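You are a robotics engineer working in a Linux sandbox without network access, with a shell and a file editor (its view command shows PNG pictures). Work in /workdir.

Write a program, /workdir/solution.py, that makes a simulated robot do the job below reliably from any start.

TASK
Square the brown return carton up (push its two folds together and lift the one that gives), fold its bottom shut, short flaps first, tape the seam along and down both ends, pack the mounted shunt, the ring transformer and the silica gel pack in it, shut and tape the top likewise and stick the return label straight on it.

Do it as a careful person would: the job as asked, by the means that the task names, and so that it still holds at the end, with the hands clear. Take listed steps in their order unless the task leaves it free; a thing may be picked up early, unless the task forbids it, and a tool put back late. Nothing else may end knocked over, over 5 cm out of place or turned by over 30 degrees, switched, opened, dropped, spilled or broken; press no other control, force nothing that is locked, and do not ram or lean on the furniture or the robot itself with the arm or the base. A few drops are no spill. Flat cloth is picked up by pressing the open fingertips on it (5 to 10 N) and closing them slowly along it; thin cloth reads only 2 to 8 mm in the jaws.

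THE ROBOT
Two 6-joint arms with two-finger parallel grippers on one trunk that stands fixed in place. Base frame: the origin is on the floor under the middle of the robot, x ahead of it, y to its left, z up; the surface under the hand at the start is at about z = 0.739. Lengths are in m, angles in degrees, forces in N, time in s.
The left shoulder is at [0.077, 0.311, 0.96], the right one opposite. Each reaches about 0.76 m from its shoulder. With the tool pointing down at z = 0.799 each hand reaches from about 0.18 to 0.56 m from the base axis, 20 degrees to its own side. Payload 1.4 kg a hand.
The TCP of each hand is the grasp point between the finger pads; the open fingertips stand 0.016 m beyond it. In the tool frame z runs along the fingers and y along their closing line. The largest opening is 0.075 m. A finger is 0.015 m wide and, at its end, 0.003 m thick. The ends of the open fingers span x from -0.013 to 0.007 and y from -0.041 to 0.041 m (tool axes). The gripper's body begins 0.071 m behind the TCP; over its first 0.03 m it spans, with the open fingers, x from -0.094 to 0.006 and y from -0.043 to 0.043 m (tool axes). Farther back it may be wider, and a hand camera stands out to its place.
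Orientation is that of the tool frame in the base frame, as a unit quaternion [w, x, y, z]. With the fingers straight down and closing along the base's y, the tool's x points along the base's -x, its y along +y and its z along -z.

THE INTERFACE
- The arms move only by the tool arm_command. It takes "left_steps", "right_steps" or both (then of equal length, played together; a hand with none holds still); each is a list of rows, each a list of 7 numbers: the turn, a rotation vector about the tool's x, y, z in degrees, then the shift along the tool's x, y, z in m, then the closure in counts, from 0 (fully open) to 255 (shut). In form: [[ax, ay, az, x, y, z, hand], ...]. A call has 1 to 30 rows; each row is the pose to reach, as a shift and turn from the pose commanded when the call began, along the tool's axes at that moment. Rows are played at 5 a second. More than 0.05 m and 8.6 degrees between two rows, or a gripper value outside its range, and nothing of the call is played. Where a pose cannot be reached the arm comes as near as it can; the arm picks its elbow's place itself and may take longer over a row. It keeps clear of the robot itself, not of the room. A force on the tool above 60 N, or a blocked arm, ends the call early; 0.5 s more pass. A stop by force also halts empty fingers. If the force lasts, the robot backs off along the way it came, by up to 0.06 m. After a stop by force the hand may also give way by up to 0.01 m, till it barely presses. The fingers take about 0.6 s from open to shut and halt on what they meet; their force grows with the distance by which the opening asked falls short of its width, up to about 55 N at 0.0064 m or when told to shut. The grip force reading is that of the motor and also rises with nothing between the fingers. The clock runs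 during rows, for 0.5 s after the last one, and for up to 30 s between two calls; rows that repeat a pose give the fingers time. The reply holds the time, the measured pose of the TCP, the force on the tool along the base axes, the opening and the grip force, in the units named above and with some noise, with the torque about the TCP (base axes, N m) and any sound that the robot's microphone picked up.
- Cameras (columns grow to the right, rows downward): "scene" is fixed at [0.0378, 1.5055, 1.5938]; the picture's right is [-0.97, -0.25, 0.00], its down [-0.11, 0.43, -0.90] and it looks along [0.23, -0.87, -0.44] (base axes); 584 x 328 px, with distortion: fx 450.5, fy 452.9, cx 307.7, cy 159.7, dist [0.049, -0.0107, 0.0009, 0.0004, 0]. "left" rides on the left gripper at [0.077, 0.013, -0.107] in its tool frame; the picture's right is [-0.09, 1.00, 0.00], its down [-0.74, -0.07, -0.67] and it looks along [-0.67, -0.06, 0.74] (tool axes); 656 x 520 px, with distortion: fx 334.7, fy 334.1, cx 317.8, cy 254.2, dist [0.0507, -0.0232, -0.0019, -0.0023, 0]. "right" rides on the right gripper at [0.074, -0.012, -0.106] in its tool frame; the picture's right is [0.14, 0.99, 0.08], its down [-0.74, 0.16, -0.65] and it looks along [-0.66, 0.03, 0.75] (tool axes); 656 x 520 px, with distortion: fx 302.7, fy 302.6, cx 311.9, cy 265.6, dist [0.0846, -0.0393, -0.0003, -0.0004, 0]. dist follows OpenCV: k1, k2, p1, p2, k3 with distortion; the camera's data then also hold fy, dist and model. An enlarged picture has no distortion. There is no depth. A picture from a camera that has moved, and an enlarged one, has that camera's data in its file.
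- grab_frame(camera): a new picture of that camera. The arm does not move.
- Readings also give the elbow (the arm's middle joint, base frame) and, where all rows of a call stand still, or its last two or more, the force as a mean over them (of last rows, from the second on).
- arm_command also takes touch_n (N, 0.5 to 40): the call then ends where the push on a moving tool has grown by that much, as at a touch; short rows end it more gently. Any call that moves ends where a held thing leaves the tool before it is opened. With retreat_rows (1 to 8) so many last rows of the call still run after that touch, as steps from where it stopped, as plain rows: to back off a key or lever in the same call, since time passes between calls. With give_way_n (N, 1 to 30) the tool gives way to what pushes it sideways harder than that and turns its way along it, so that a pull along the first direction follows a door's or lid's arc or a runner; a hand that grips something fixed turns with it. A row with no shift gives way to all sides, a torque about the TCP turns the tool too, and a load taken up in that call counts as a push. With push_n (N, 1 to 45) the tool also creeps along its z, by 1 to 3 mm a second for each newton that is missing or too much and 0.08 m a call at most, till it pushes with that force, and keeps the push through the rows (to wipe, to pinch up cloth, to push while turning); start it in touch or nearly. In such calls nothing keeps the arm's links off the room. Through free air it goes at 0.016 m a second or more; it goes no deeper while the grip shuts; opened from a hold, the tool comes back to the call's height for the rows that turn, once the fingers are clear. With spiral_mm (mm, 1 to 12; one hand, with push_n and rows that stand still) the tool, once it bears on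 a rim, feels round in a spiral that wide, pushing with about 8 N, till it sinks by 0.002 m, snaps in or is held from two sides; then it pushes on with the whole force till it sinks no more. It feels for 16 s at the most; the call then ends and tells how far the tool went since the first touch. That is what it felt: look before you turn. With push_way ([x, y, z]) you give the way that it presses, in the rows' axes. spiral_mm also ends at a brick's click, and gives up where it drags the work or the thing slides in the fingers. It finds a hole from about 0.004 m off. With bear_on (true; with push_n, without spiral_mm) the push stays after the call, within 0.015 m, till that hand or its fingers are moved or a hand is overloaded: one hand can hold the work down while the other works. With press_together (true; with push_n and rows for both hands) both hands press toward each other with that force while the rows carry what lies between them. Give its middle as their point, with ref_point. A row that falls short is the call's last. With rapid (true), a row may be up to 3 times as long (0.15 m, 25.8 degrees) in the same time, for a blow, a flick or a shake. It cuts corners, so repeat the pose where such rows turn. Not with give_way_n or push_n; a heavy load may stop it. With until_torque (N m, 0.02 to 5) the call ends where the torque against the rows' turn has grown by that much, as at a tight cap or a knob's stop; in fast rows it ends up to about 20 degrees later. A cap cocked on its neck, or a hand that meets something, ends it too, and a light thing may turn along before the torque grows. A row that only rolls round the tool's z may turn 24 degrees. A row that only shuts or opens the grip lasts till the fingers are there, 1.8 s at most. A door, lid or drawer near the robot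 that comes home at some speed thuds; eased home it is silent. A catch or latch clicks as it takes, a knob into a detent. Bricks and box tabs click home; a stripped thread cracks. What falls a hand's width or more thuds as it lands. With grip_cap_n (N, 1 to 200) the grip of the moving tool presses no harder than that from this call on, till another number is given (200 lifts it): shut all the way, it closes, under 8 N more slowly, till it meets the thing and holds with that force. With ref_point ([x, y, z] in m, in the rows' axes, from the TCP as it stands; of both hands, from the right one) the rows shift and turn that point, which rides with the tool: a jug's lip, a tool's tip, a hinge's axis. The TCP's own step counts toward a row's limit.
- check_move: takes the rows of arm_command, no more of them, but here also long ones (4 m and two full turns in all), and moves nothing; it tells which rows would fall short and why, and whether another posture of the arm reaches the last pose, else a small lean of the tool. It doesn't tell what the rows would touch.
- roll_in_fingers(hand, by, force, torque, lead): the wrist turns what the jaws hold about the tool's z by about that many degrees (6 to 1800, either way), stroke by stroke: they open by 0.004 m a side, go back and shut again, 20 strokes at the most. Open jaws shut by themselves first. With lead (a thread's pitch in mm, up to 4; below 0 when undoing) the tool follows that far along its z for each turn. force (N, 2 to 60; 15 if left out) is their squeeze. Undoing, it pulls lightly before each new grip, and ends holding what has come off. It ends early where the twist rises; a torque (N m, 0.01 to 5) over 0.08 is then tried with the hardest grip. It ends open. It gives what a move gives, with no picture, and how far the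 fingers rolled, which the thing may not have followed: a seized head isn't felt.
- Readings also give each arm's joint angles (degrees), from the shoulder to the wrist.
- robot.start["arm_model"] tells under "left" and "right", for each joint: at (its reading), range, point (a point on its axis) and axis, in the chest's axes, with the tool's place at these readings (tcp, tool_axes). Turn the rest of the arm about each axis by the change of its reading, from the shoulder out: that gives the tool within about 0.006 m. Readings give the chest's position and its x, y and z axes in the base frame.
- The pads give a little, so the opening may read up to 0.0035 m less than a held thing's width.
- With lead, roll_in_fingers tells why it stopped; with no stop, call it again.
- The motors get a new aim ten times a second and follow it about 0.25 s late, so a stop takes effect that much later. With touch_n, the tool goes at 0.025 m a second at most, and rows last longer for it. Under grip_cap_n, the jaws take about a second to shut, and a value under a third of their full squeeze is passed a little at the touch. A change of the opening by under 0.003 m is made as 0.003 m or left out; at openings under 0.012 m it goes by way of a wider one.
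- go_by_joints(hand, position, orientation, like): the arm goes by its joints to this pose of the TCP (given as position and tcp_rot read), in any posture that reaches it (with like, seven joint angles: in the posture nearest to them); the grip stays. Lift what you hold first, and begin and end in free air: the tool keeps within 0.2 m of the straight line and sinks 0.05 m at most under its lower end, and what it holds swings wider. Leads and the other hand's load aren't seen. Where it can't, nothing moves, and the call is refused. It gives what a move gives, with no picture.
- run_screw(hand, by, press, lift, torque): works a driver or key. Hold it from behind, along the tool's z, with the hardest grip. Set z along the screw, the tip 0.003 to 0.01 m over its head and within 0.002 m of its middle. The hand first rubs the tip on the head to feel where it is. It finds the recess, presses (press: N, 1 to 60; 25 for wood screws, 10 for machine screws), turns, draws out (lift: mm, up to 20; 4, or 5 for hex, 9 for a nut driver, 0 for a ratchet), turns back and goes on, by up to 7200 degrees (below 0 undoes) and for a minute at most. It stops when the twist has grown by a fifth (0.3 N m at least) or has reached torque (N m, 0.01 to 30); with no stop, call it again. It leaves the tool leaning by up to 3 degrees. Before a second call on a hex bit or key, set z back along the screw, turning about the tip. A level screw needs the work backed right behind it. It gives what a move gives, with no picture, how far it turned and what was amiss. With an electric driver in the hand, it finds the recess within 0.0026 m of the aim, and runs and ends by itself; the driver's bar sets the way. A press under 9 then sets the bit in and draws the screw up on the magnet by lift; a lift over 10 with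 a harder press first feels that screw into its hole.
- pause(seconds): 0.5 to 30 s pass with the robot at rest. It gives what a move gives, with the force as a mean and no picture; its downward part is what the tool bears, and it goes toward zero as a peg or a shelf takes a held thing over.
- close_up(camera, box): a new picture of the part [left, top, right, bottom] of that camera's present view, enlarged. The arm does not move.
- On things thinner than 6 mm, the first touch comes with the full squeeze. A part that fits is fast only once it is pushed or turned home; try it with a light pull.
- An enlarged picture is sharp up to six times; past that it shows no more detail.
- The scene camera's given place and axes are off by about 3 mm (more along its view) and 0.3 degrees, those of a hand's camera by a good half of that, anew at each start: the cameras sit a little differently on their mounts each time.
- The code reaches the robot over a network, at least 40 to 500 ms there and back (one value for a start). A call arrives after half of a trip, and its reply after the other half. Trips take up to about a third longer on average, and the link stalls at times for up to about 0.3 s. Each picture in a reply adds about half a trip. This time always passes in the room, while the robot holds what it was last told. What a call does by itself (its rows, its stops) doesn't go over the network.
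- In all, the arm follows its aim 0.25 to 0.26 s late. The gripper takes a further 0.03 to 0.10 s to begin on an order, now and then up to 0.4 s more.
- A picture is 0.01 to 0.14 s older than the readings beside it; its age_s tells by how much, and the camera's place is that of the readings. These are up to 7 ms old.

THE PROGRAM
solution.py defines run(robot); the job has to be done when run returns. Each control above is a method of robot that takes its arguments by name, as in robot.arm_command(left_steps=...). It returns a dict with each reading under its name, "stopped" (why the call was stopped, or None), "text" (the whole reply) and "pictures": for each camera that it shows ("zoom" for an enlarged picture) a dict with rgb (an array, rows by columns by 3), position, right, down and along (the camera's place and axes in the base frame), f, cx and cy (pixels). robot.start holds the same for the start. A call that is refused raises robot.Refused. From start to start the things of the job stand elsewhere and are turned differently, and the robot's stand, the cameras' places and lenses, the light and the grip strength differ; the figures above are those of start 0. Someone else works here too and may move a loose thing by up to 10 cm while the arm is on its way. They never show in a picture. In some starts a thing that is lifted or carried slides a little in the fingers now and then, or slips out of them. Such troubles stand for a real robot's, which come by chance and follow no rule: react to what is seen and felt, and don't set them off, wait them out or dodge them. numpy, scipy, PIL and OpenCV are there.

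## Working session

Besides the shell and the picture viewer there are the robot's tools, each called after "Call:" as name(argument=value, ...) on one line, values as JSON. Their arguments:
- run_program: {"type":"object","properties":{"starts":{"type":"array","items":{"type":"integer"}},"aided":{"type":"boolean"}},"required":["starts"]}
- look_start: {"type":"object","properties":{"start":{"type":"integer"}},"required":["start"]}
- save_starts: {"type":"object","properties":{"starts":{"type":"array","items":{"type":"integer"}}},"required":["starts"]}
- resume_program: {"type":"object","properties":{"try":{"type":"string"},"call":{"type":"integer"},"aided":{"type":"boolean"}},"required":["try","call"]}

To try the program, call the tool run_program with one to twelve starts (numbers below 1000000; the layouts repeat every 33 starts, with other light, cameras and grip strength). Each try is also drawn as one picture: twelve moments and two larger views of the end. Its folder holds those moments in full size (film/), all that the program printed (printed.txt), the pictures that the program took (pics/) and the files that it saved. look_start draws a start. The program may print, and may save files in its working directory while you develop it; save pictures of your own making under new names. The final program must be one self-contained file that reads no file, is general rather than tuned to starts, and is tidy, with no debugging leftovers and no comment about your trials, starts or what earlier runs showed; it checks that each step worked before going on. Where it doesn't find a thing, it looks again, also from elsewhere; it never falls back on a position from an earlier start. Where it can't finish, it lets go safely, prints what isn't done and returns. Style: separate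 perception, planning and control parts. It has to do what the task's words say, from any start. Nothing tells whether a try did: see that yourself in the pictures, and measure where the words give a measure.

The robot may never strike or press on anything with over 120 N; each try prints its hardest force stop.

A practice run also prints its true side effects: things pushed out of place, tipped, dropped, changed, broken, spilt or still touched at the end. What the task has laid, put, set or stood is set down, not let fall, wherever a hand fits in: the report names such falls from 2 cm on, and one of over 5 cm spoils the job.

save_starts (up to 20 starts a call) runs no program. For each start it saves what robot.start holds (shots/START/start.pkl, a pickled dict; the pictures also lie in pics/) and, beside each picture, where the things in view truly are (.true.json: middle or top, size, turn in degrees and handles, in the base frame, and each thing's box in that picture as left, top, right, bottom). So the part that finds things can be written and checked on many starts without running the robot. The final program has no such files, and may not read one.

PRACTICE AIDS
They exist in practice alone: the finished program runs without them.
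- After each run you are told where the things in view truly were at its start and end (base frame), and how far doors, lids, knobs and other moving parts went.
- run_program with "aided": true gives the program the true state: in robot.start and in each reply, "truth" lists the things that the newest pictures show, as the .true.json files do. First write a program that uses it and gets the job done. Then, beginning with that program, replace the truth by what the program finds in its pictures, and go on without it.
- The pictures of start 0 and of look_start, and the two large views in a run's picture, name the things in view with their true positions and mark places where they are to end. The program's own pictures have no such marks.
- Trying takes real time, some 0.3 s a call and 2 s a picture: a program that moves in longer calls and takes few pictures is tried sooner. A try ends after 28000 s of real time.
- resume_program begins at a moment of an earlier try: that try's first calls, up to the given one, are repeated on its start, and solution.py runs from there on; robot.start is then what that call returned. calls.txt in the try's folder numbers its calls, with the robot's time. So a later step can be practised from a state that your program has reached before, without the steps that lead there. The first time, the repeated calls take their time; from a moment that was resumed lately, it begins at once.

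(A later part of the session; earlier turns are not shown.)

```bash
cd /workdir && cat src/e_planning.py src/g_control.py
```

```text
# ======================================================================== planning: clearance and ways

ROBOT_BODY = Boxes.between([-.1, -.5, .825], [.155, .5, .895]) + Boxes.between([-.2, -.07, 0], [.03, .07, 1.8])


class Space:
    """What one arm, with what it holds, has to keep clear of."""

    def __init__(self, model, tool_balls, obstacles, other_balls):
        self.model, self.tool_balls = model, tool_balls
        self.obstacles, self.other_balls = obstacles + ROBOT_BODY, other_balls

    def clearance(self, q):
        centres, radii = arm_balls(self.model, np.atleast_2d(q), self.tool_balls)
        gap = (self.obstacles.distance(centres) - radii).min(1)
        if self.other_balls is not None:
            others, other_radii = self.other_balls
            square = (centres ** 2).sum(2)[..., None] + (others ** 2).sum(1) - 2 * centres @ others.T
            gap = np.minimum(gap, (np.sqrt(np.maximum(square, 0)) - radii[:, None] - other_radii).min((1, 2)) - 0.01)
        return gap

    def find_way(self, start, goal, margin=0.025):
        """Joint angles along a free way: straight if that is free, else by two growing trees."""
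        ends = np.array([start, goal])
        end_gaps = np.minimum(self.clearance(ends) - 0.003, margin)

        def free(a, b):
            q = np.linspace(a, b, int(np.abs(b - a).max() / 2.5) + 2)
            from_ends = np.abs(q[:, None] - ends).max(2)
            return np.all(self.clearance(q) >= np.minimum((end_gaps + 0.0012 * np.maximum(from_ends - 2, 0)).min(1), margin))

        if free(start, goal):
            return [start, goal]
        rng = np.random.default_rng(0)
        low = np.maximum(ends.min(0) - [30, 50, 50, 50, 40, 40], JOINT_LOW + [3, 3, 15, 3, 12, 3])
        high = np.minimum(ends.max(0) + [30, 20, 30, 50, 40, 40], JOINT_HIGH - [3, 3, 20, 3, 12, 3])
        trees = [[[start]], [[goal]]]
        for k in range(1500):
            grown, other = trees[k % 2], trees[1 - k % 2]
            target = rng.uniform(low, high)
            branch = min(grown, key=lambda b: norm(b[-1] - target))
            node = branch[-1] + (target - branch[-1]) * min(1, rng.uniform(10, 60) / norm(target - branch[-1]))
            if not free(branch[-1], node):
                continue
            grown.append(branch + [node])
            meeting = min(other, key=lambda b: norm(b[-1] - node))
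            if free(node, meeting[-1]):
                way = grown[-1] + meeting[::-1]
                return shorten(way if k % 2 == 0 else way[::-1], free, rng)
        raise Failure('no free way for the %s arm' % self.model.hand)


def shorten(way, free, rng):
    for _ in range(30):
        if len(way) < 3:
            break
        i, j = sorted(rng.choice(len(way) - 1, 2, replace=False))
        a, b = (way[k] + rng.choice([rng.uniform(), end]) * (way[k + 1] - way[k]) for k, end in ((i, 0), (j, 1)))
        if free(a, b):
            way = way[:i + 1] + [a, b] + way[j + 1:]
            way = [q for k, q in enumerate(way) if k == 0 or norm(q - way[k - 1]) > 1e-6]
    return way


def ball_gaps(a, b):
    """Least distance between two sets of balls, for any leading indices."""
    square = (a[0] ** 2).sum(-1)[..., None] + (b[0] ** 2).sum(-1)[..., None, :] - 2 * a[0] @ np.swapaxes(b[0], -1, -2)
    return (np.sqrt(np.maximum(square, 0)) - a[1][:, None] - b[1]).min((-1, -2))


def merit(value, enough):
    """Up to 1 for a margin that is large enough, and far below 0 for one that is used up."""
    return np.minimum(value / enough, 1) + 3 * np.minimum(value / enough - 0.2, 0)


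class Options:
    """The best of many ways (n x m poses) that one hand could take.

    The whole arm keeps clear of `room`. All of it but the last `bare` metres of the fingers keeps clear of `work`,
    which is given once or for each of the m stages. `forces` are those that the tool is to exert at the stages.
    `index`, `score` and `ways` list the best ones; `scores` rates all, with minus infinity for those that won't do."""

    def __init__(self, arm, ways, room, work=Boxes(), cost=0.0, opening=0.0, forces=np.zeros(3), bare=0.035, keep=50, least=0):
        q = arm.model.joints(ways)
        asked = q + arm.twist(q, np.asarray(forces), arm.point) + arm.twist(q, arm.weight * Z, arm.middle)
        jump = np.abs(np.diff(q, axis=1, prepend=q[:, :1])).max(2)
        margin = np.min([joint_margin(q), joint_margin(asked), 75 - jump], (0, 2))
        score = merit(margin, 15) - cost
        best = np.argsort(-score)[:max(1, min(15 * keep, (margin > 0).sum()))]
        tool = np.vstack([gripper_balls(opening), arm.load_balls])
        centres, radii = arm_balls(arm.model, q[best], tool)
        counted = np.ones(len(radii), bool)
        counted[:len(tool)] = tool[:, 2] < TIP[2] - bare
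        counted[len(tool) - len(arm.load_balls):len(tool)] = bare == 0
        stages = [work] * q.shape[1] if isinstance(work, Boxes) else work
        work_gap = np.min([(w.distance(centres[:, k, counted]) - radii[counted]).min(1) for k, w in enumerate(stages)], 0)
        room_gap = ((room + ROBOT_BODY).distance(centres) - radii).min((1, 2))
        score = score[best] + 2 * merit(room_gap, 0.025) + 2 * merit(work_gap, 0.012)
        self.scores = np.full(len(q), -np.inf)
        self.scores[best] = np.where((margin[best] > least) & (np.minimum(room_gap, work_gap) > -0.002), score, -np.inf)
        kept = np.argsort(-score)[:keep]
        self.index, self.score, self.ways = best[kept], score[kept], ways[best[kept]]
        self.margins = np.column_stack([margin[self.index], 1e3 * room_gap[kept], 1e3 * work_gap[kept]])
        self.true = centres[kept], radii
        self.told = arm_balls(arm.model.as_read(), asked[self.index], gripper_balls(opening))

    @classmethod
    def staying(cls, arm, forces=np.zeros((1, 3))):
        return cls(arm, Pose.row([arm.goal] * len(forces))[None], Boxes(), opening=arm.opening, forces=arm.force + forces)

    def beside(self, other):
        """The best pair of ways for both hands: its score and its rank among the options of each hand."""
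        gaps = np.array([np.minimum(ball_gaps((self.true[0][k], self.true[1]), other.true),
                                    ball_gaps((self.told[0][k], self.told[1]), other.told) - 0.01).min(1)
                         for k in range(len(self.index))])
        score = self.score[:, None] + other.score + 2 * merit(gaps, 0.02)
        i, j = np.unravel_index(score.argmax(), score.shape)
        self.gap = gaps[i, j]
        return score[i, j], i, j



# ======================================================================== control: soft arms in true coordinates

JOINT_BIAS = np.array([0, .1, .14, 0, 0, 0])
OPEN, SHUT = 0, 255


def friction_band(q):
    """Degrees by which each joint trails its command; friction grows with the weight that a joint bears."""
    reach = 0.26 * (sind(q[1]) + cosd(q[1] + q[2] - 104)) + 0.1 * sind(q[1] + q[2] + q[3])
    return np.array([.34, .55 + 1.4 * abs(reach), .74, .5 + .7 * abs(sind(q[1] + q[2] + q[3])), .68, .6])


def closure(opening):
    return int(np.clip(round(255 * (1 - opening / FULL_OPENING)), 0, 255))


class Step:
    """A tool pose to reach, with the closure and the force that the tool is to exert there (None: as before)."""

    def __init__(self, pose, grip=None, force=None):
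        self.pose, self.grip, self.force = pose, grip, force


class Arm:
    """One arm's state: its readings, the pose it was told, and the true pose and force that this aims at."""

    def __init__(self, hand, model, reply):
        self.hand, self.model, self.q, self.drag = hand, model, None, np.zeros(6)
        self.read(reply)
        self.told, self.aim, self.grip = read_pose(reply, hand), self.q, closure(self.opening)
        self.force, self.spring = np.zeros(3), np.zeros(6)
        self.bearing, self.adrift, self.idle, self.squeeze = False, True, True, 200
        self.carry()

    def carry(self, balls=np.zeros((0, 4)), weight=0.0, middle=np.zeros(3), point=np.zeros(3)):
        """Note what the hand holds: its shape, weight and middle, and the point that it works with (tool frame)."""
        self.load_balls, self.weight, self.middle, self.point = balls, weight, middle, point

    def read(self, reply):
        pose = read_pose(reply, self.hand)
        before, self.q = self.q, inverse(self.hand, pose.p, pose.R)
        if before is not None:
            self.drag = np.where(np.abs(self.q - before) > 0.3, np.sign(self.q - before), self.drag)
        self.opening, self.felt = reply[self.hand + '_grip_width'], np.array(reply[self.hand + '_force'])

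    @property
    def pose(self):
        return self.model.tool(self.q)

    @property
    def goal(self):
        return self.model.tool(self.aim)

    def told_joints(self):
        return inverse(self.hand, self.told.p, self.told.R)

    def tool_balls(self):
        return np.vstack([gripper_balls(self.opening), self.load_balls])

    def balls(self):
        centres, radii = arm_balls(self.model, self.q[None], self.tool_balls())
        return centres[0], radii

    def twist(self, q, force, point):
        """How far the joints' springs are wound up by a force at a point of the tool."""
        p, R, points, axes = self.model.chain(q)
        torque = (np.cross((p + R @ point)[..., None, :] - points, force[..., None, :]) * axes).sum(-1)
        return np.degrees(torque / JOINT_STIFFNESS)

    def exerted(self):
        """The force that the joints' springs put on the working point."""
        per_newton = self.twist(np.tile(self.q, (3, 1)), np.eye(3), self.point).T
        wound = self.told_joints() - self.q + JOINT_BIAS - self.twist(self.q, self.weight * Z, self.middle)
        band = friction_band(self.q)
        return np.linalg.lstsq(per_newton / band[:, None], wound / band - self.drag, rcond=None)[0]

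    def sample(self, steps, counts):
        """Joint angles, closures and forces of the rows that lead through these steps."""
        poses, grips, forces, pose, grip, force = [], [], [], self.goal, self.grip, self.force
        for step, count in zip(steps, counts):
            grip = grip if step.grip is None else step.grip
            new_force = force if step.force is None else np.asarray(step.force, float)
            for share in np.arange(1, count + 1) / count:
                poses.append(pose.towards(step.pose, share))
                grips.append(grip)
                forces.append(force + share * (new_force - force))
            pose, force = step.pose, new_force
        q = self.model.joints(poses)
        if np.any((q < JOINT_LOW) | (q > JOINT_HIGH)):
            raise Failure('a pose is out of the %s arm\'s reach' % self.hand)
        return q, grips, np.array(forces)

    def lead(self, q, forces):
        """Joint angles to ask for, so that the arm gets to q against its friction and exerts these forces."""
        springs = self.twist(q, forces, self.point) + self.twist(q, self.weight * Z, self.middle)
        at = self.aim if self.bearing else self.q
        slack = np.clip(self.told_joints() - self.spring - at + JOINT_BIAS, -friction_band(at), friction_band(at))
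        asked = []
        for target in q:
            moves = np.abs(target - at) > 0.12
            slack = np.where(moves, friction_band(target) * np.sign(target - at), 0.75 * slack)
            at = np.where(moves, target, at)
            asked.append(at + slack - JOINT_BIAS)
        return np.clip(asked + springs, JOINT_LOW + 0.3, JOINT_HIGH - 0.3), springs


class Control:
    """Moves the arms and takes pictures."""

    def __init__(self, robot):
        self.robot, self.calibration = robot, Calibration(robot.start)
        self.arms = {h: Arm(h, self.calibration.arms[h], robot.start) for h in HANDS}
        self.hues, self.sounds = {}, ''

    def __getitem__(self, hand):
        return self.arms[hand]

    def _take(self, reply):
        for arm in self.arms.values():
            arm.read(reply)
        self.sounds += str(reply.get('heard', ''))
        return reply

    def _rows(self, asked, grips):
        """Tool poses for these joint angles, with more rows put in where a step would be too long."""
        rows, last = {h: [] for h in asked}, {h: self[h].told for h in asked}
        poses = {h: [Pose(p, R) for p, R in zip(*forward(h, q)[:2])] for h, q in asked.items()}
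        for k in range(len(next(iter(asked.values())))):
            parts = 1 + int(max(max(norm(poses[h][k].p - last[h].p) / 0.048, last[h].angle_to(poses[h][k]) / 8.3)
                                for h in asked))
            for h in asked:
                rows[h] += [(last[h].towards(poses[h][k], (j + 1) / parts), grips[h][k], k) for j in range(parts)]
                last[h] = poses[h][k]
        return rows

    def _play(self, plans, hold=1, **options):
        """Play rows of (joint angles, closures, forces) for one or both hands. Tells whether they ran to the end."""
        asked, springs, grips = {}, {}, {}
        for h, (q, grip, force) in plans.items():
            asked[h], springs[h] = self[h].lead(q, force)
            grips[h] = grip
        rows = {h: r + r[-1:] * hold for h, r in self._rows(asked, grips).items()}
        for first in range(0, len(next(iter(rows.values()))), 30):
            part = {h: r[first:first + 30] for h, r in rows.items()}
            steps = {h + '_steps': [[*map(float, turn_vector(self[h].told.R.T @ pose.R)),
                                     *map(float, self[h].told.local(pose.p)), int(grip)] for pose, grip, _ in r]
                     for h, r in part.items()}
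            reply = self._take(self.robot.arm_command(**steps, **options))
            for h, r in part.items():
                arm = self[h]
                pose, arm.grip, k = self._stop_place(arm, r, reply) if reply['stopped'] else r[-1]
                arm.told, arm.aim, arm.force, arm.spring = pose, plans[h][0][k], plans[h][2][k], springs[h][k]
                if reply['stopped']:
                    arm.aim, arm.force, arm.spring, arm.adrift = arm.q, np.zeros(3), np.zeros(6), True
            if reply['stopped'] and 'touch_n' in options:
                return False
            if reply['stopped']:
                raise Failure('a move was stopped: ' + reply['stopped'])
        return True

    @staticmethod
    def _stop_place(arm, rows, reply):
        """After a stop the robot keeps the point of the rows' line that is nearest to where the tool is."""
        found = re.search(r'row (\d+)', reply['stopped'])
        played = rows[:int(found.group(1))] if found else rows
        if 'the measured one' in reply['stopped']:
            return (read_pose(reply, arm.hand), *played[-1][1:])
        at, options = read_pose(reply, arm.hand).p, []
        for before, (pose, grip, k) in zip([arm.told] + [row[0] for row in played], played):
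            line = pose.p - before.p
            share = np.clip((at - before.p) @ line / (line @ line + 1e-12), 0, 1)
            options.append((before.towards(pose, share), grip, k))
        return min(options[::-1], key=lambda option: norm(option[0].p - at))

    def move(self, ways, pace=0.015, hold=1, **options):
        """Move in straight lines, `pace` metres a row. `ways` gives each hand equally many poses or steps."""
        ways = {h: [s if isinstance(s, Step) else Step(s) for s in way] for h, way in ways.items()}
        counts = []
        for h, way in ways.items():
            poses = [self[h].goal] + [s.pose for s in way]
            forces = list(itertools.accumulate([s.force for s in way], lambda a, b: a if b is None else b,
                                               initial=self[h].force))
            counts.append([max(norm(b.p - a.p) / pace, a.angle_to(b) / min(6, 300 * pace), norm(np.subtract(g, f)) / 2, 1)
                           for a, b, f, g in zip(poses, poses[1:], forces, forces[1:])])
        counts = np.ceil(np.max(counts, 0) - 1e-6).astype(int)
        return self._play({h: self[h].sample(way, counts) for h, way in ways.items()}, hold, **options)

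    def go(self, hand, *way, **options):
        return self.move({hand: way}, **options)

    def settle(self, hand, pose=None, within=0.0015, tries=3):
        """Go to a pose in free air and correct what is left."""
        pose = pose or self[hand].goal
        for _ in range(tries):
            if norm(self[hand].pose.p - pose.p) < within and norm(self[hand].goal.p - pose.p) < within:
                break
            self.go(hand, pose, pace=0.006)

    def touch(self, hand, way, distance, force=3.0):
        """Move along a direction until the tool meets something. Tells whether it did."""
        start = self[hand].goal
        self.go(hand, start + 0.005 * way, pace=0.003, hold=0)
        return not self.go(hand, start + distance * way, pace=0.004, hold=0, touch_n=force)

    def follow(self, hand, way):
        """Go along a way given by joint angles."""
        rows = []
        for a, b in zip(way, way[1:]):
            line = forward(hand, np.linspace(a, b, 9))
            length = norm(np.diff(line[0], axis=0)).sum()
            count = int(max(length / 0.036, norm(b - a) / 7.5)) + 1
            rows += list(np.linspace(a, b, count + 1)[1:])
        before = rows[-2] if len(rows) > 1 else way[0]
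        rows[-1:] = [before + share * (rows[-1] - before) for share in (0.55, 0.87, 1)]
        arm = self[hand]
        arm.bearing = False
        self._play({hand: (np.array(rows), [arm.grip] * len(rows), np.tile(arm.force, (len(rows), 1)))})
        if arm.adrift:
            self.anchor(hand)

    def anchor(self, hand):
        """Make the commanded pose exactly known again, in free air."""
        arm = self[hand]
        x, y, z, w = (float(c) for c in Rotation.from_matrix(arm.told.R).as_quat())
        self._take(self.robot.go_by_joints(hand=hand, position=[float(c) for c in arm.told.p], orientation=[w, x, y, z]))
        arm.adrift = False

    def grip(self, hand, value, squeeze=200):
        """Set the closure, and the most newtons that the fingers may press with. Gives their opening."""
        arm = self[hand]
        if (value, squeeze) != (arm.grip, arm.squeeze):
            options = {} if squeeze == arm.squeeze else {'grip_cap_n': squeeze}
            arm.grip, arm.squeeze = value, squeeze
            self._take(self.robot.arm_command(**{hand + '_steps': [[0.0] * 6 + [int(value)]] * 3}, **options))
        return arm.opening

    def pause(self, seconds=0.5):
        self._take(self.robot.pause(seconds=seconds))

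    def look(self, camera, box=None):
        """A new picture, or an enlarged part of one, with the robot's own parts marked as hidden."""
        if box is None:
            picture = self.robot.grab_frame(camera=camera)['pictures'][camera]
        else:
            picture = self.robot.close_up(camera=camera, box=[int(c) for c in box])['pictures']['zoom']
        return self.view(camera, picture, box is not None)

    def view(self, camera, picture, enlarged=False):
        joints, given = None, camera_pose(picture)
        if camera == 'scene':
            pose = self.calibration.camera(camera) * self.calibration.scene_given.inverse() * given
        else:
            arm = self[camera]
            tool = read_pose_of(arm) if enlarged else given * arm.model.mount.inverse()
            joints = inverse(camera, tool.p, tool.R)
            pose = self.calibration.camera(camera, joints) * (tool * arm.model.mount).inverse() * given
        view = View(camera, picture, pose, joints)
        for hand, arm in self.arms.items():
            if hand == camera:
                for hull in gripper_hulls(arm.opening):
                    view.hide(arm.model.tool(joints)(hull))
            else:
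                view.hide_balls(*arm.balls())
        view.balance(*self.hues.get(camera, ()))
        return view


def read_pose_of(arm):
    return Pose(*forward(arm.hand, arm.q)[:2])
```

```bash
cd /workdir && sed -n 1,250p src/f_plans.py
```

```text
# ======================================================================== planning: the moves of the job

DOWN = frame(-Z, x=-X)
ACROSS, ASLANT, PACKING = -90.0, -32.0, -110.0
LABEL_LANE = Boxes.between([-.06, -.2, -.075], [.06, 0, 0])


def tips(points, R, sink=0.003):
    """Tool poses whose fingertips reach a little beyond these points."""
    return Pose(points, R) * Pose(sink * Z - TIP)


def best_of(plans, what):
    """Of several (options, ...) the one with the best way."""
    plan = max(plans, key=lambda p: p[0].score[0])
    if plan[0].margins[0, 0] < -3:
        raise Failure('no arm can ' + what)
    return plan


def best_pair(options):
    """For each hand the rank of the way that goes best with the other hand's."""
    _, right, left = options['right'].beside(options['left'])
    return {'left': left, 'right': right}


class Grips:
    """The tool poses with which a thing can be taken. Askew jaws turn it as they close, to the pose `held`.

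    The first `square` grips are not askew; the others repeat these in the same order."""

    def __init__(self, thing):
        build = thing.build
        self.askew, lean, side, turn = grid((0, -15, 15, -30, 30), range(-45, 31, 5), (0, 180), build.turns)
        spot = build.spot * thing.scale + np.outer(0.007 * np.abs(sind(lean)), Z)
        self.held, self.taken = (tips(spot, rot(Z, side + turn + a) @ rot(Y, -lean) @ frame(-Z, x=X), 0) for a in (0, self.askew))
        self.opening, self.square = min(thing.width() + 0.035, FULL_OPENING), (self.askew == 0).sum()
        self.cost = np.abs(self.askew) / 20 + np.abs(lean) / 100 + np.abs(turn) / 100
        self.possible = thing.width() / cosd(self.askew) + 0.03 * np.abs(sind(self.askew)) < self.opening - 0.008
        self.possible &= (self.askew == 0) | (len(build.turns) == 1)
        for poses, opening in ((self.taken, self.opening), (self.held, thing.width())):
            balls = gripper_balls(opening)
            self.possible &= (build.boxes[1:].distance(poses[:, None](balls[:, :3]) / thing.scale) - balls[:, 3]).min(1) > -0.003


def reach_options(cell, thing, poses, opening, cost=0.0):
    """Ways straight down to tool poses at the table."""
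    return Options(cell.bot[thing.hand], Pose.row([poses + 0.07 * Z, poses]), cell.room(thing.name, 'table'),
                   cell.table_box(), cost, opening, bare=0.03, keep=60, least=3)


def grip_scores(cell, thing, grips):
    """How good each grip is where the thing lies now."""
    scores = reach_options(cell, thing, thing.pose * grips.taken, grips.opening, grips.cost).scores
    return np.where(grips.possible & (scores + grips.cost > 2), scores, -np.inf)


def upright_scores(grips):
    return np.where(grips.possible & (grips.askew == 0) & (grips.held.R[:, 2, 2] < -0.9), 5 - grips.cost, -np.inf)


def work_zone(cell):
    """The room that the carton needs while it is stood up, turned and tipped."""
    return sum((Boxes(cell.spot + 0.02 * X, rot(Z, yaw), [.17, .075, .3]) for yaw in (0, 45, 90, 135)),
               Boxes(cell.spot + 0.02 * X, rot(Z, ASLANT), [.2, .1, .3]))


def plan_parking(cell, thing, grips, now, wanted, zone):
    """A grip for now and a free place outside a zone from where one of the wanted grips can follow."""
    arm, balls = cell.bot[thing.hand], thing.balls()
    x, y, yaw = grid(np.arange(0.06, 0.46, 0.025), np.arange(-0.55, 0.54, 0.025), range(0, 360, 15))
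    places = cell.desk * Pose(vectors(x, y, LOOKS[thing.name].level), rot(Z, yaw))
    places = places[norm((places.p - arm_base(thing.hand))[:, :2]) < 0.62]
    centres = places[:, None](balls[:, :3])
    gap, spare = ((boxes.distance(centres) - balls[:, 3]).min(1) for boxes in (
        cell.room(thing.name, 'table') + zone, work_zone(cell) + LABEL_LANE.at(cell.things[LABEL].pose)))
    places, spare, gap = (a[gap > 0.008] for a in (places, spare, gap))
    if not len(gap) or not np.isfinite(wanted.max()):
        raise Failure('there is no free place for the ' + thing.name)

    def best_grips(scores):
        some = np.flatnonzero(np.isfinite(scores))
        some = some[np.argsort(-scores[some])]
        some = some[np.sort(np.unique(some % grips.square, return_index=True)[1])[:40]]
        margin = joint_margin(arm.model.joints(places[:, None] * grips.held[some] + 0.03 * Z))
        total = scores[some] + 2 * merit(margin, 25)
        return some[total.argmax(1)], total.max(1)

    (first, a), (second, b) = best_grips(now), best_grips(wanted)
    score = a + b + merit(gap, 0.04) + 2 * ramp(spare, -0.02, 0.01) - 2 * norm(places.p - thing.pose.p)
    few = np.argsort(-score)[:900]
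    score = score[few] + sum(reach_options(cell, thing, places[few] * grips.held[k[few]], grips.opening).scores
                             for k in (first, second))
    if not np.isfinite(score.max()):
        raise Failure('the %s cannot be set down within reach' % thing.name)
    return first[few[score.argmax()]], places[few[score.argmax()]]


def plan_putting(cell, thing):
    """A free place for a thing that is held."""
    grips = Grips(thing)
    same = np.where(norm(grips.held.p - thing.grip.p) + norm(grips.held.R - thing.grip.R).sum(1) < 1e-6, 0, -np.inf)
    return plan_parking(cell, thing, grips, same, same, work_zone(cell))[1]


def plan_return(cell, thing, grips):
    """How well each grip can lay a thing back about where it was found, and the place for each."""
    x, y, turn = grid((0, -.02, .02), (0, -.02, .02), (0, -18, 18))
    places = Pose(thing.home.p + vectors(x, y, 0), rot(Z, turn) @ thing.home.R)
    scores = np.array([grip_scores(cell, Thing(thing.name, place), grips)
                       - 100 * in_zone(Thing(thing.name, place), cell.room(thing.name, 'table')) for place in places])
    scores = np.where((grips.askew == 0) & (scores > -50), scores - (np.hypot(x, y) / 0.02 + np.abs(turn) / 18)[:, None], -np.inf)
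    if not np.isfinite(scores.max()):
        raise Failure('the place of the %s cannot be reached' % thing.name)
    return np.resize(scores.max(0)[:grips.square], len(grips.cost)), places[np.resize(scores.argmax(0)[:grips.square], len(grips.cost))]


def plan_retreat(cell, hand):
    """A pose a little way off from where a hand is, with as much room as can be had."""
    arm = cell.bot[hand]
    poses = arm.pose + 0.05 * unit(vectors(*grid((-1, 0, 1), (-1, 0, 1), (0.01, 1, 2))) - arm.pose.R[:, 2])
    q = arm.model.joints(poses)
    return poses[np.argmax(cell.space(hand).clearance(q) + np.minimum(joint_margin(q), 0))]


def plan_pull(cell, thing, force):
    """A fingertip pressed on a far thing draws it nearer."""
    arm, boxes = cell.bot[thing.hand], thing.boxes()
    out = heading(thing.pose.p - arm_base(thing.hand))
    way, lean, spin = grid(range(-60, 61, 20), range(30, 76, 5), range(0, 360, 30))
    pull = -0.09 * rot(Z, out + way)[..., 0]
    top = boxes.C[0] + boxes.H[0, 2] * Z - 0.012 * rot(Z, out)[:, 0]
    tip = tips(top, rot(Z, out) @ rot(Y, -lean) @ DOWN @ rot(Z, spin))
    free = (cell.room(thing.name, 'table') + cell.off_table()).distance(boxes.C[0] + pull)
    options = Options(arm, Pose.row([tip + 0.03 * Z, tip, tip + pull, tip + pull + 0.04 * Z]), cell.room(thing.name),
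                      cost=np.abs(way) / 100 - 2 * merit(free, 0.08), forces=np.outer([0, 1, 1, 0], -force * Z))
    return best_of([(options,)], 'reach the ' + thing.name)[0].ways[0]


def squaring_margin(cell, carton):
    """Degrees that the arms have to spare for squaring the flat carton where it lies."""
    stop, lifter = plan_squaring(carton)
    ways = {'left': [stop, stop + 0.04 * Z], 'right': [lifter + 0.04 * Z] + fold_arc(carton, lifter, (2, 50, 100, 140))}
    return min(joint_margin(cell.bot[hand].model.joints(way)).min() for hand, way in ways.items())


def plan_flat_place(cell):
    """The flat carton where both hands can square it, with as little as possible in the way."""
    carton, plans = cell.carton, []
    for x, y, yaw in zip(*grid((0, 0.02), (0.03, 0.06, 0.09, 0.12), range(-105, -69, 5))):
        target = Carton(Pose([cell.lying_spot[0] + x, y, carton.pose.p[2]], rot(Z, yaw)))
        zone = flat_zone(carton, target)
        cost = norm(target.middle - carton.middle) / 0.1 + carton.pose.angle_to(target.pose) / 40
        cost += sum((5 if t.name == LABEL else 1) * in_zone(t, zone) for t in cell.things.values())
        rim = target.panels.corners()
        cost += 100 * max(0, 0.005 - cell.desk.local(rim)[..., 0].min()) + 100 * max(0, 0.02 - cell.fixed.distance(rim).min())
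        plans.append((cost - 5 * merit(squaring_margin(cell, target), 12), target))
    return min(plans, key=lambda p: p[0])[1]


def flat_zone(carton, target):
    """What the flat carton sweeps on its way, and the room for the hand that lifts its fold."""
    turn = wrap(heading(target.pose.R[:, 0]) - heading(carton.pose.R[:, 0]))
    sheet = Boxes.between([-.11, -.13, -.01], [.26, .13, .1]).at(carton.pose)
    return sum((sheet.at(carton.slide(carton.middle + s * (target.middle - carton.middle), s * turn))
                for s in np.linspace(0, 1, 9)), Boxes.between([.26, -.1, -.01], [.34, .05, .1]).at(target.pose))


def in_zone(thing, zone):
    boxes = thing.boxes()
    rims = np.linspace(boxes.corners(), np.roll(boxes.corners(), 3, 1), 7)
    return zone.distance(rims).min() < 0.003


def plan_drag(cell, place, turn, force):
    """Ways for two fingertips that press on the flat carton's flaps and slide it."""
    carton, options = cell.carton, {}
    motions = [carton.slide(carton.middle + s * (place - carton.middle), s * turn) for s in np.linspace(0, 1, 5)]
    for hand in HANDS:
        x, y, lean, way, spin = grid((0.09, 0.13), (-0.09, 0.09), (0, 15, 30), range(0, 360, 60), range(0, 360, 45))
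        tip = carton.pose * tips(vectors(0.075 - SIDE[hand] * x, y, 0.01), rot(Z, way) @ rot(Y, lean) @ rot(Z, spin) @ DOWN)
        ways = Pose.row([tip + 0.04 * Z] + [m * tip for m in motions] + [motions[-1] * tip + 0.04 * Z])
        cell.bot[hand].carry(point=TIP)
        options[hand] = Options(cell.bot[hand], ways, cell.room('carton', 'table'), cost=lean / 60 - 3 * x,
                                forces=np.outer([0, 1, 1, 1, 1, 1, 0], -force * Z))
    return {hand: options[hand].ways[rank] for hand, rank in best_pair(options).items()}


def plan_squaring(carton):
    """The left fingertip before the ledge of the lower flap, and the right one before the fold that gives."""
    pose = carton.pose
    stop = pose * tips([.02, -.142, .0085], frame(cosd(60) * Y - sind(60) * Z, x=-X), 0)
    axes = frame(-cosd(32) * X - sind(32) * Z, x=-Y)
    return stop, pose * tips([.27, -.04, .003], axes, 0) * Pose(np.sign(axes[2, 1]) * FULL_OPENING / 2 * Y)


def fold_arc(carton, lifter, angles):
    return [lifter + carton.pose.R @ [WIDTH * (cosd(a) - 1) - 0.013, 0, WIDTH * (sind(a) - sind(2))] for a in angles]


def plan_stand_up(cell, end, yaws):
    """A pinch on the uppermost flap of the lying carton that rolls this end to the top."""
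    carton, panels, plans = cell.carton, cell.carton.panels, []
    flap = 4 + 4 * end + panels.C[4 + 4 * end:8 + 4 * end, 2].argmax()
    inward = carton.pose.R[:, 1] * (1 - 2 * end)
    start = Pose(carton.middle, frame(Z, x=inward))
    local, shares = panels.at(start.inverse()), np.linspace(0, 1, 8)
    spin, dip, slant, along = grid((0, 180), (0, 10, 20), range(-60, 61, 15), (-.03, 0, .03))
    pinches = [Pose(local.C[flap] + vectors(-.018, along, 0),
                    rot(Z, slant) @ rot(Y, dip * max(0, 1 - 3 * s)) @ frame(X, y=Z) @ rot(Z, spin)) for s in shares]
    for hand, yaw in itertools.product(HANDS, yaws):
        turn = wrap(yaw - heading(inward) - 90 * (flap % 2 == 0), 180)
        way = [carton.slide(start.p + s * (cell.spot - start.p), turn * s * s) * start * Pose(R=rot(Y, 90 * s)) for s in shares]
        way = [w + (cell.table + 0.015 * (0 < s < 1) - local.at(w).corners()[..., 2].min()) * Z for w, s in zip(way, shares)]
        tool = [w * pinch for w, pinch in zip(way, pinches)]
        cost = dip / 60 + np.abs(slant) / 240 + 8 * np.abs(along) + abs(yaw - yaws[0]) / 100
        options = Options(cell.bot[hand], Pose.row([tool[0] - 0.045 * inward] + tool + [tool[-1] + 0.045 * Z]),
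                          cell.room('carton'), cost=cost, opening=0.04)
        plans.append((options, hand, way[-1] * start.inverse()))
    options, hand, motion = best_of(plans, 'stand the carton up')
    return hand, options.ways[0], motion


def flap_pinches(carton, side, alongs):
    """Tool poses that pinch a standing flap from above, their lean and place along it, and the other panels."""
    flap = 4 + 4 * carton.upper_end + side
    up = carton.panels.R[flap, :, 1] * (2 * carton.upper_end - 1)
    right = np.cross(Z, carton.outward(side))
    spin, lean, along = grid((0, 180), range(-60, 61, 10), alongs)
    across = np.cross(up, right)
    poses = Pose(carton.panels.C[flap] + 0.018 * up + np.outer(along, right), rot(across, lean) @ frame(-up, y=across) @ rot(Z, spin))
    return poses, lean, along, carton.panels[np.arange(12) != flap]


def plan_turn(cell, place, yaw, lift):
    """A pinch on a standing long flap that takes the carton to a place and heading."""
    carton, plans = cell.carton, []
    turn = wrap(yaw - heading(carton.pose.R[:, 0]), 180)
    motions = [carton.slide(carton.middle + s * (place - carton.middle), s * turn) for s in np.linspace(0, 1, 5)]
    for hand, side in itertools.product(HANDS, (0, 2)):
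        pinch, lean, along, others = flap_pinches(carton, side, (-.06, -.03, 0, .03, .06))
        ways = Pose.row([pinch + 0.045 * Z, pinch] + [m * pinch + lift * Z for m in motions] + [motions[-1] * pinch + z * Z for z in (0, 0.045)])
        plans.append((Options(cell.bot[hand], ways, cell.room('carton'), [others] * 2 + [others.at(m) for m in motions + motions[-1:] * 2],
                              np.abs(lean) / 200 + 3 * np.abs(along), 0.04, bare=0), hand))
    options, hand = best_of(plans, 'turn the carton')
    return hand, options.ways[0], motions[-1]


class Push:
    """Fingertips that fold one of the upper flaps inward, as far as `last` degrees."""
```

```bash
cd /workdir && sed -n 250,480p src/f_plans.py
```

```text
    """Fingertips that fold one of the upper flaps inward, as far as `last` degrees."""

    def __init__(self, carton, side, last, opening, aside=np.zeros(3)):
        self.hinge, self.out = carton.panels.C[side] + HALF_HEIGHT[side % 2] * Z, carton.outward(side)
        self.first, self.last, self.opening, self.aside = carton.upper_flaps()[side], last, opening, aside
        self.inset = 0.012 * (side % 2 == 0)
        if opening:
            spin, *self.leans, tilt = grid((0, 180), range(-10, 61, 5), range(-25, 50, 5), [0])
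        else:
            spin, *self.leans, tilt = grid(range(0, 360, 30), range(0, 51, 10), range(0, 41, 10), range(-45, 46, 15))
        self.axes = rot(self.out, tilt) @ frame(-Z, x=self.out) @ rot(Z, spin)
        self.carton, self.side = carton, side

    def normal(self, angle):
        return sind(angle) * Z + cosd(angle) * self.out

    def step(self, angle, force=0.0, force_angle=0.0, gap=0.006):
        point = self.hinge + (0.06 - self.inset * angle / 90) * self.normal(angle + 90) + gap * self.normal(angle)
        lean = self.leans[0] + (self.leans[1] - self.leans[0]) * angle / self.last
        pose = tips(point + self.aside * (0.2 + 0.8 * ramp(angle, 110, 50)), rot(np.cross(Z, self.out), lean) @ self.axes)
        return Step(pose, force=-force * self.normal(force_angle))

    def stages(self):
        angles = np.linspace(self.first, self.last, 6)
        return [self.first, *angles], [self.step(self.first, gap=0.03)] + [self.step(a, 5.0, a) for a in angles]

    def options(self, cell, hand):
        angles, steps = self.stages()
        sides = [self.side] if self.side % 2 else [0, 2]
        cell.bot[hand].carry(point=TIP)
        return Options(cell.bot[hand], Pose.row([s.pose for s in steps]), cell.room('carton'),
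                       [self.carton.folded(sides, a).panels for a in angles], np.abs(np.subtract(*self.leans)) / 200,
                       self.opening, np.array([s.force for s in steps]))

    def choose(self, index):
        self.axes, self.leans = self.axes[index], [lean[index] for lean in self.leans]

    def read(self, arm, drift):
        """The flap's angle, and how far from its hinge the fingertips are."""
        line = arm.pose(TIP - 0.003 * Z) - self.hinge - drift
        inward, up = -line @ self.out, line[2]
        radius = max(np.hypot(inward, up), 0.01)
        return wrap(np.degrees(np.arctan2(inward, up) + np.arcsin(0.006 / radius)) - 90) + 90, radius


def plan_short_flap(cell, side):
    """The hand that folds a short flap, its push, and the other hand's pinch on the near long flap."""
    carton = cell.carton
    hand, near = 'left' if carton.outward(side)[1] > 0 else 'right', carton.side(-X, (0, 2))
    push = Push(carton, side, 145 if cell.packed else 152, FULL_OPENING, 0.02 * carton.outward(near))
    pinch, lean, along, others = flap_pinches(carton, near, SIDE[hand] * np.array([.05, .07, .085]))
    options = {hand: push.options(cell, hand), OTHER[hand]: Options(
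        cell.bot[OTHER[hand]], Pose.row([pinch + 0.045 * Z] + [pinch] * 6), cell.room('carton'), others,
        np.abs(SIDE[hand] * lean - 45) / 60 - 10 * np.abs(along), 0.04, [-s.force * [1, 1, 0] for s in push.stages()[1]], bare=0)}
    ranks = best_pair(options)
    push.choose(options[hand].index[ranks[hand]])
    return hand, push, options[OTHER[hand]].ways[ranks[OTHER[hand]]]


def plan_long_flaps(cell):
    left = cell.carton.side(cell.carton.lid(ASLANT).R[:, 1], (0, 2))
    pushes = {'left': Push(cell.carton, left, 93, 0), 'right': Push(cell.carton, 2 - left, 93, FULL_OPENING)}
    options = {hand: push.options(cell, hand) for hand, push in pushes.items()}
    for hand, rank in best_pair(options).items():
        pushes[hand].choose(options[hand].index[rank])
    return pushes


def seam_of(carton):
    """The middle of the shut seam, with x the way the tape is laid."""
    return carton.lid(ASLANT + 180) + CARD / 2 * Z


def plan_hold(cell, opening, force):
    """The left fingers come down astride the seam and hold both long flaps."""
    seam = seam_of(cell.carton)
    lean, spin = grid((26, 32, 38), (0, 180))
    ways = Pose.row([seam * tips([0.04, 0, z], rot(Y, lean) @ DOWN @ rot(Z, spin)) for z in (0.078, 0.033, 0.002)])
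    options = Options(cell.bot['left'], ways, cell.room('carton'), cost=np.abs(lean - 32) / 30, opening=opening,
                      forces=np.outer([0, .5, 1], -force * Z))
    return best_of([(options,)], 'hold the flaps down')[0].ways[0]


def gun_at(x, z, tilt):
    """The gun in the seam's frame with its roller at a point; at tilt 0 its nose points down."""
    return Pose([x, 0, z], rot(Y, float(tilt)) @ np.column_stack([-Z, -X, Y])) * Pose(-ROLLER)


FAR_TILT, TAPE_DOWN = 53, 0.057


def taping_scores(grips):
    """The gun is held with the hand's camera toward its nose and the fingers leaning a little that way."""
    lean = np.degrees(np.arcsin(grips.held.R[:, 0, 2]))
    fit = (grips.askew == 0) & (grips.held.R[:, 0, 0] > 0) & (np.abs(lean - 12.5) < 4)
    return np.where(fit, 5 - np.abs(lean - 15) / 20, -np.inf)


def plan_steady(cell, seam, grip, force):
    """Where the left fingertip holds the carton, on the laid tape and clear of the gun."""
    stages = [(.098, .012, 20), (.11, .022, FAR_TILT), (.126, -.016, FAR_TILT), (.126, -TAPE_DOWN, 30)]
    pushes = np.array([[0, 0, -6], [0, 0, 0], [-6, 0, 0], [-6, 0, 0]]) @ seam.R.T
    gun = seam * Pose.row([gun_at(*stage) for stage in stages]) * grip
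    x, y, way, dip, spin = grid((-.06, -.03, 0), (-.008, -.02), range(90, 151, 10), (35, 45, 55, 65), range(0, 360, 30))
    tip = seam * tips(vectors(x, y, .003), rot(Z, way) @ rot(Y, 90 + dip) @ rot(Z, spin))
    options = {'right': Options(cell.bot['right'], gun[None], cell.room('carton'), opening=0.022, forces=pushes),
               'left': Options(cell.bot['left'], Pose.row([tip + 0.04 * Z] + [tip] * 3), cell.room('carton'), cell.carton.panels,
                               -30 * y, forces=np.outer([0, 1, 1, 1], -force * Z) - pushes * [1, 1, 0], bare=0.02, keep=300)}
    return tip[options['left'].index[best_pair(options)['left']]]


def plan_tip_over(cell, force):
    """Two finger pads take the long walls near a top corner and tip the carton over its far short edge.

    Gives each hand's way and pad, the direction from the right pad to the left one, and the carton's motion."""
    carton = cell.carton
    start = Pose(carton.middle, carton.lid(ASLANT).R)
    local, left = carton.panels.at(start.inverse()), start.R[:, 1]
    shares = np.array([0, 0, .17, .33, .5, .67, .83, 1, 1])
    gaps = np.array([.025, 0, 0, 0, 0, 0, 0, 0, .025])
    edge = np.array([LENGTH / 2 + CARD, 0, cell.table - start.p[2]])
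    way = [start * (Pose().turned(rot(Y, 90 * s), edge) - 0.2 * min(1.7 * s, 1) * X) for s in shares]
    tilt, roll, lag, finger = grid((40, 50, 60, 70), range(-100, 21, 10), (0, 15, 30, 45), (1, -1))
    pads, options = TIP + np.outer(finger, Y) * FULL_OPENING / 2, {}
    for hand, s in SIDE.items():
        ways = Pose.row([w * Pose([-.09, s * (.091 + gap), .034], rot(Y, roll + lag * ramp(share, .17, .67) - 90 * share)
                                  @ rot(X, -s * tilt) @ frame(-Z, y=s * Y) @ rot(Z, 90 - 90 * finger)) * Pose(-pads)
                         for w, gap, share in zip(way, gaps, shares)])
        cell.bot[hand].carry(point=TIP)
        options[hand] = Options(cell.bot[hand], ways, cell.room('carton'), [local.at(w) for w in way], -lag / 150,
                                FULL_OPENING, np.outer(gaps == 0, -s * force * left), bare=0)
    plans = {hand: (options[hand].ways[rank] - 0.012 * SIDE[hand] * left, pads[options[hand].index[rank]])
             for hand, rank in best_pair(options).items()}
    return plans, left, way[-1] * start.inverse()


def carton_walls(cell):
    return cell.carton.panels[[0, 1, 2, 3, 8, 9, 10, 11]]


def carton_floor(cell):
    return cell.carton.lid(ACROSS) - (HALF_HEIGHT[0] + HALF_HEIGHT[1] - CARD / 2) * Z


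def plan_packing(cell, thing, grips):
    """How well each grip can put a thing into the carton, off the middle and beside the others, and the tool's pose."""
    floor, balls = carton_floor(cell), thing.balls()
    x, y, lean, roll, yaw = grid(np.linspace(-.06, .06, 25), np.linspace(-.04, .04, 9), (5, 10, 15, 20, 25), (0, 9, 18), (0, 180))
    tools = floor * tips(vectors(x, y, .012), rot(X, roll * np.sign(y)) @ rot(Z, yaw) @ frame(-Z, x=X) @ rot(Y, lean), 0)
    outward = np.abs(y) / 0.015 if thing.name == SHUNT else np.abs(x) / 0.02
    options = Options(cell.bot[thing.hand], tools[:, None], cell.room('carton', 'table', thing.name), carton_walls(cell),
                      roll / 18 - outward, thing.width() + 0.01, keep=len(x) // 12, least=2)
    tools = tools[options.index][:, None]
    places = tools * grips.held[:grips.square].inverse()
    rise = floor.p[2] - places[:, :, None](thing.build.boxes.corners().reshape(-1, 3) * thing.scale)[..., 2].min(2)
    beside = (cell.contents().distance(places[:, :, None](balls[:, :3])) - balls[:, 3]).min(2)
    pitch = np.abs(places.R[..., 2] @ floor.R[:, 0])
    scores = options.scores[options.index, None] + 2 * merit(beside + 0.003, 0.012) - 6 * pitch
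    scores = np.where((pitch < 0.2) & grips.possible[:grips.square], scores, -np.inf)
    k = np.arange(len(grips.cost)) % grips.square
    best = scores.argmax(0)[k]
    return scores[best, k], tools[best, 0] + np.outer(rise[best, k], Z)


def plan_descent(cell, hand, pose, opening):
    """A way down into the carton that keeps as far from its walls as can be."""
    balls = np.vstack([gripper_balls(opening), cell.bot[hand].load_balls])
    x, y = grid(*[np.linspace(-.036, .036, 25)] * 2)
    way = [pose]
    for height in (0.02, 0.045, 0.075, 0.11, 0.15, 0.215):
        poses = pose + vectors(x, y, height)
        centres, radii = arm_balls(cell.bot[hand].model, cell.bot[hand].model.joints(poses), balls)
        gap = ((carton_walls(cell) + cell.contents()).distance(centres) - radii).min(1)
        way.append(poses[np.argmax(np.minimum(gap, 0.02) - 0.15 * norm((poses.p - way[-1].p)[:, :2]))])
    return way[::-1]


class LabelPlan:
    """A pinch on the label's overhang with which it can be peeled off and laid along one of the top flaps."""

    def __init__(self, cell, label):
        arm = cell.bot[label.hand]
        first, self.dip, self.slant, self.spin, side, turn = grid((0, 10, 20, 30, 40, 50), (35, 45, 55), range(-45, 46, 15),
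                                                                  (0, 180), (1, -1), (90, -90))
        self.place = seam_of(cell.carton) * Pose(vectors(0, 0.031 * side, 0), rot(Z, turn))
        self.pinch = self.tool(first, 0, 0.016 * sind(first))
        at = label.pose * self.pinch
        peel = Options(arm, Pose.row([at * Pose(-0.04 * Z), at, at + 0.1 * Z]), cell.room(LABEL), label.boxes(),
                       np.abs(first - 20) / 80 + np.abs(self.slant) / 100, 0.03, keep=len(first))
        lay = Options(arm, Pose.row(self.laying() + [self.parting(*stage) for stage in self.PARTING]), cell.room('carton'),
                      cell.carton.panels, self.dip / 80, 0.012, keep=len(first))
        scores = peel.scores + lay.scores
        if not np.isfinite(scores.max()):
            raise Failure('the label cannot be taken to the carton')
        for name in ('dip', 'slant', 'spin', 'place', 'pinch'):
            setattr(self, name, getattr(self, name)[scores.argmax()])

    def tool(self, dip, y, z):
        return tips(vectors(0, y - 0.043, z), rot(X, -dip) @ rot(Z, self.slant) @ frame(Y, y=Z) @ rot(Z, self.spin), 0)

    def balls(self):
        """Balls that fill the label as it hangs from the fingers, in the tool frame."""
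        x, y = grid((-0.022, 0.022), (-0.02, 0.01, 0.04))
        return np.column_stack([self.tool(0.0, 0, 0).local(vectors(x, y, 0)), 0.016 + 0 * x])

    def laying(self):
        """The free end comes down first."""
        y, z = 0.1 - 0.1 * cosd(self.dip + 10), 0.1 * sind(self.dip + 10)
        return [self.place * self.tool(self.dip, *at) for at in ((y, z + 0.025), (y, z), (0.009, 0.04), (0.002, 0.018))]

    PARTING = ((85, 0.012, 0.018, 0), (95, 0.045, 0.012, 0.035), (105, 0.045, 0, 0.035), (105, 0.045, 0, FULL_OPENING))

    def parting(self, dip, y, z, opening):
        """The finger on the printed side is at this point, while the one on the glue draws off."""
        return self.place * self.tool(float(dip), y, z) * Pose(np.multiply.outer(-cosd(self.spin) * opening / 2, Y))


def plan_dabs(cell, place, force):
    """Fingertip presses along the label."""
    plans = []
    for hand in HANDS:
        lean, way, spin = grid((0, 15, 30), range(0, 360, 60), range(0, 360, 45))
        axes = rot(Z, way) @ rot(Y, lean) @ rot(Z, spin) @ DOWN
        ways = Pose.row([place * tips([0, y, 0.003], axes) for y in np.linspace(0.048, -0.048, 7)])
        plans.append((Options(cell.bot[hand], ways, cell.room('carton'), cost=lean / 30, forces=-force * Z), hand))
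    options, hand = best_of(plans, 'press the label on')
    return hand, options.ways[0]
```

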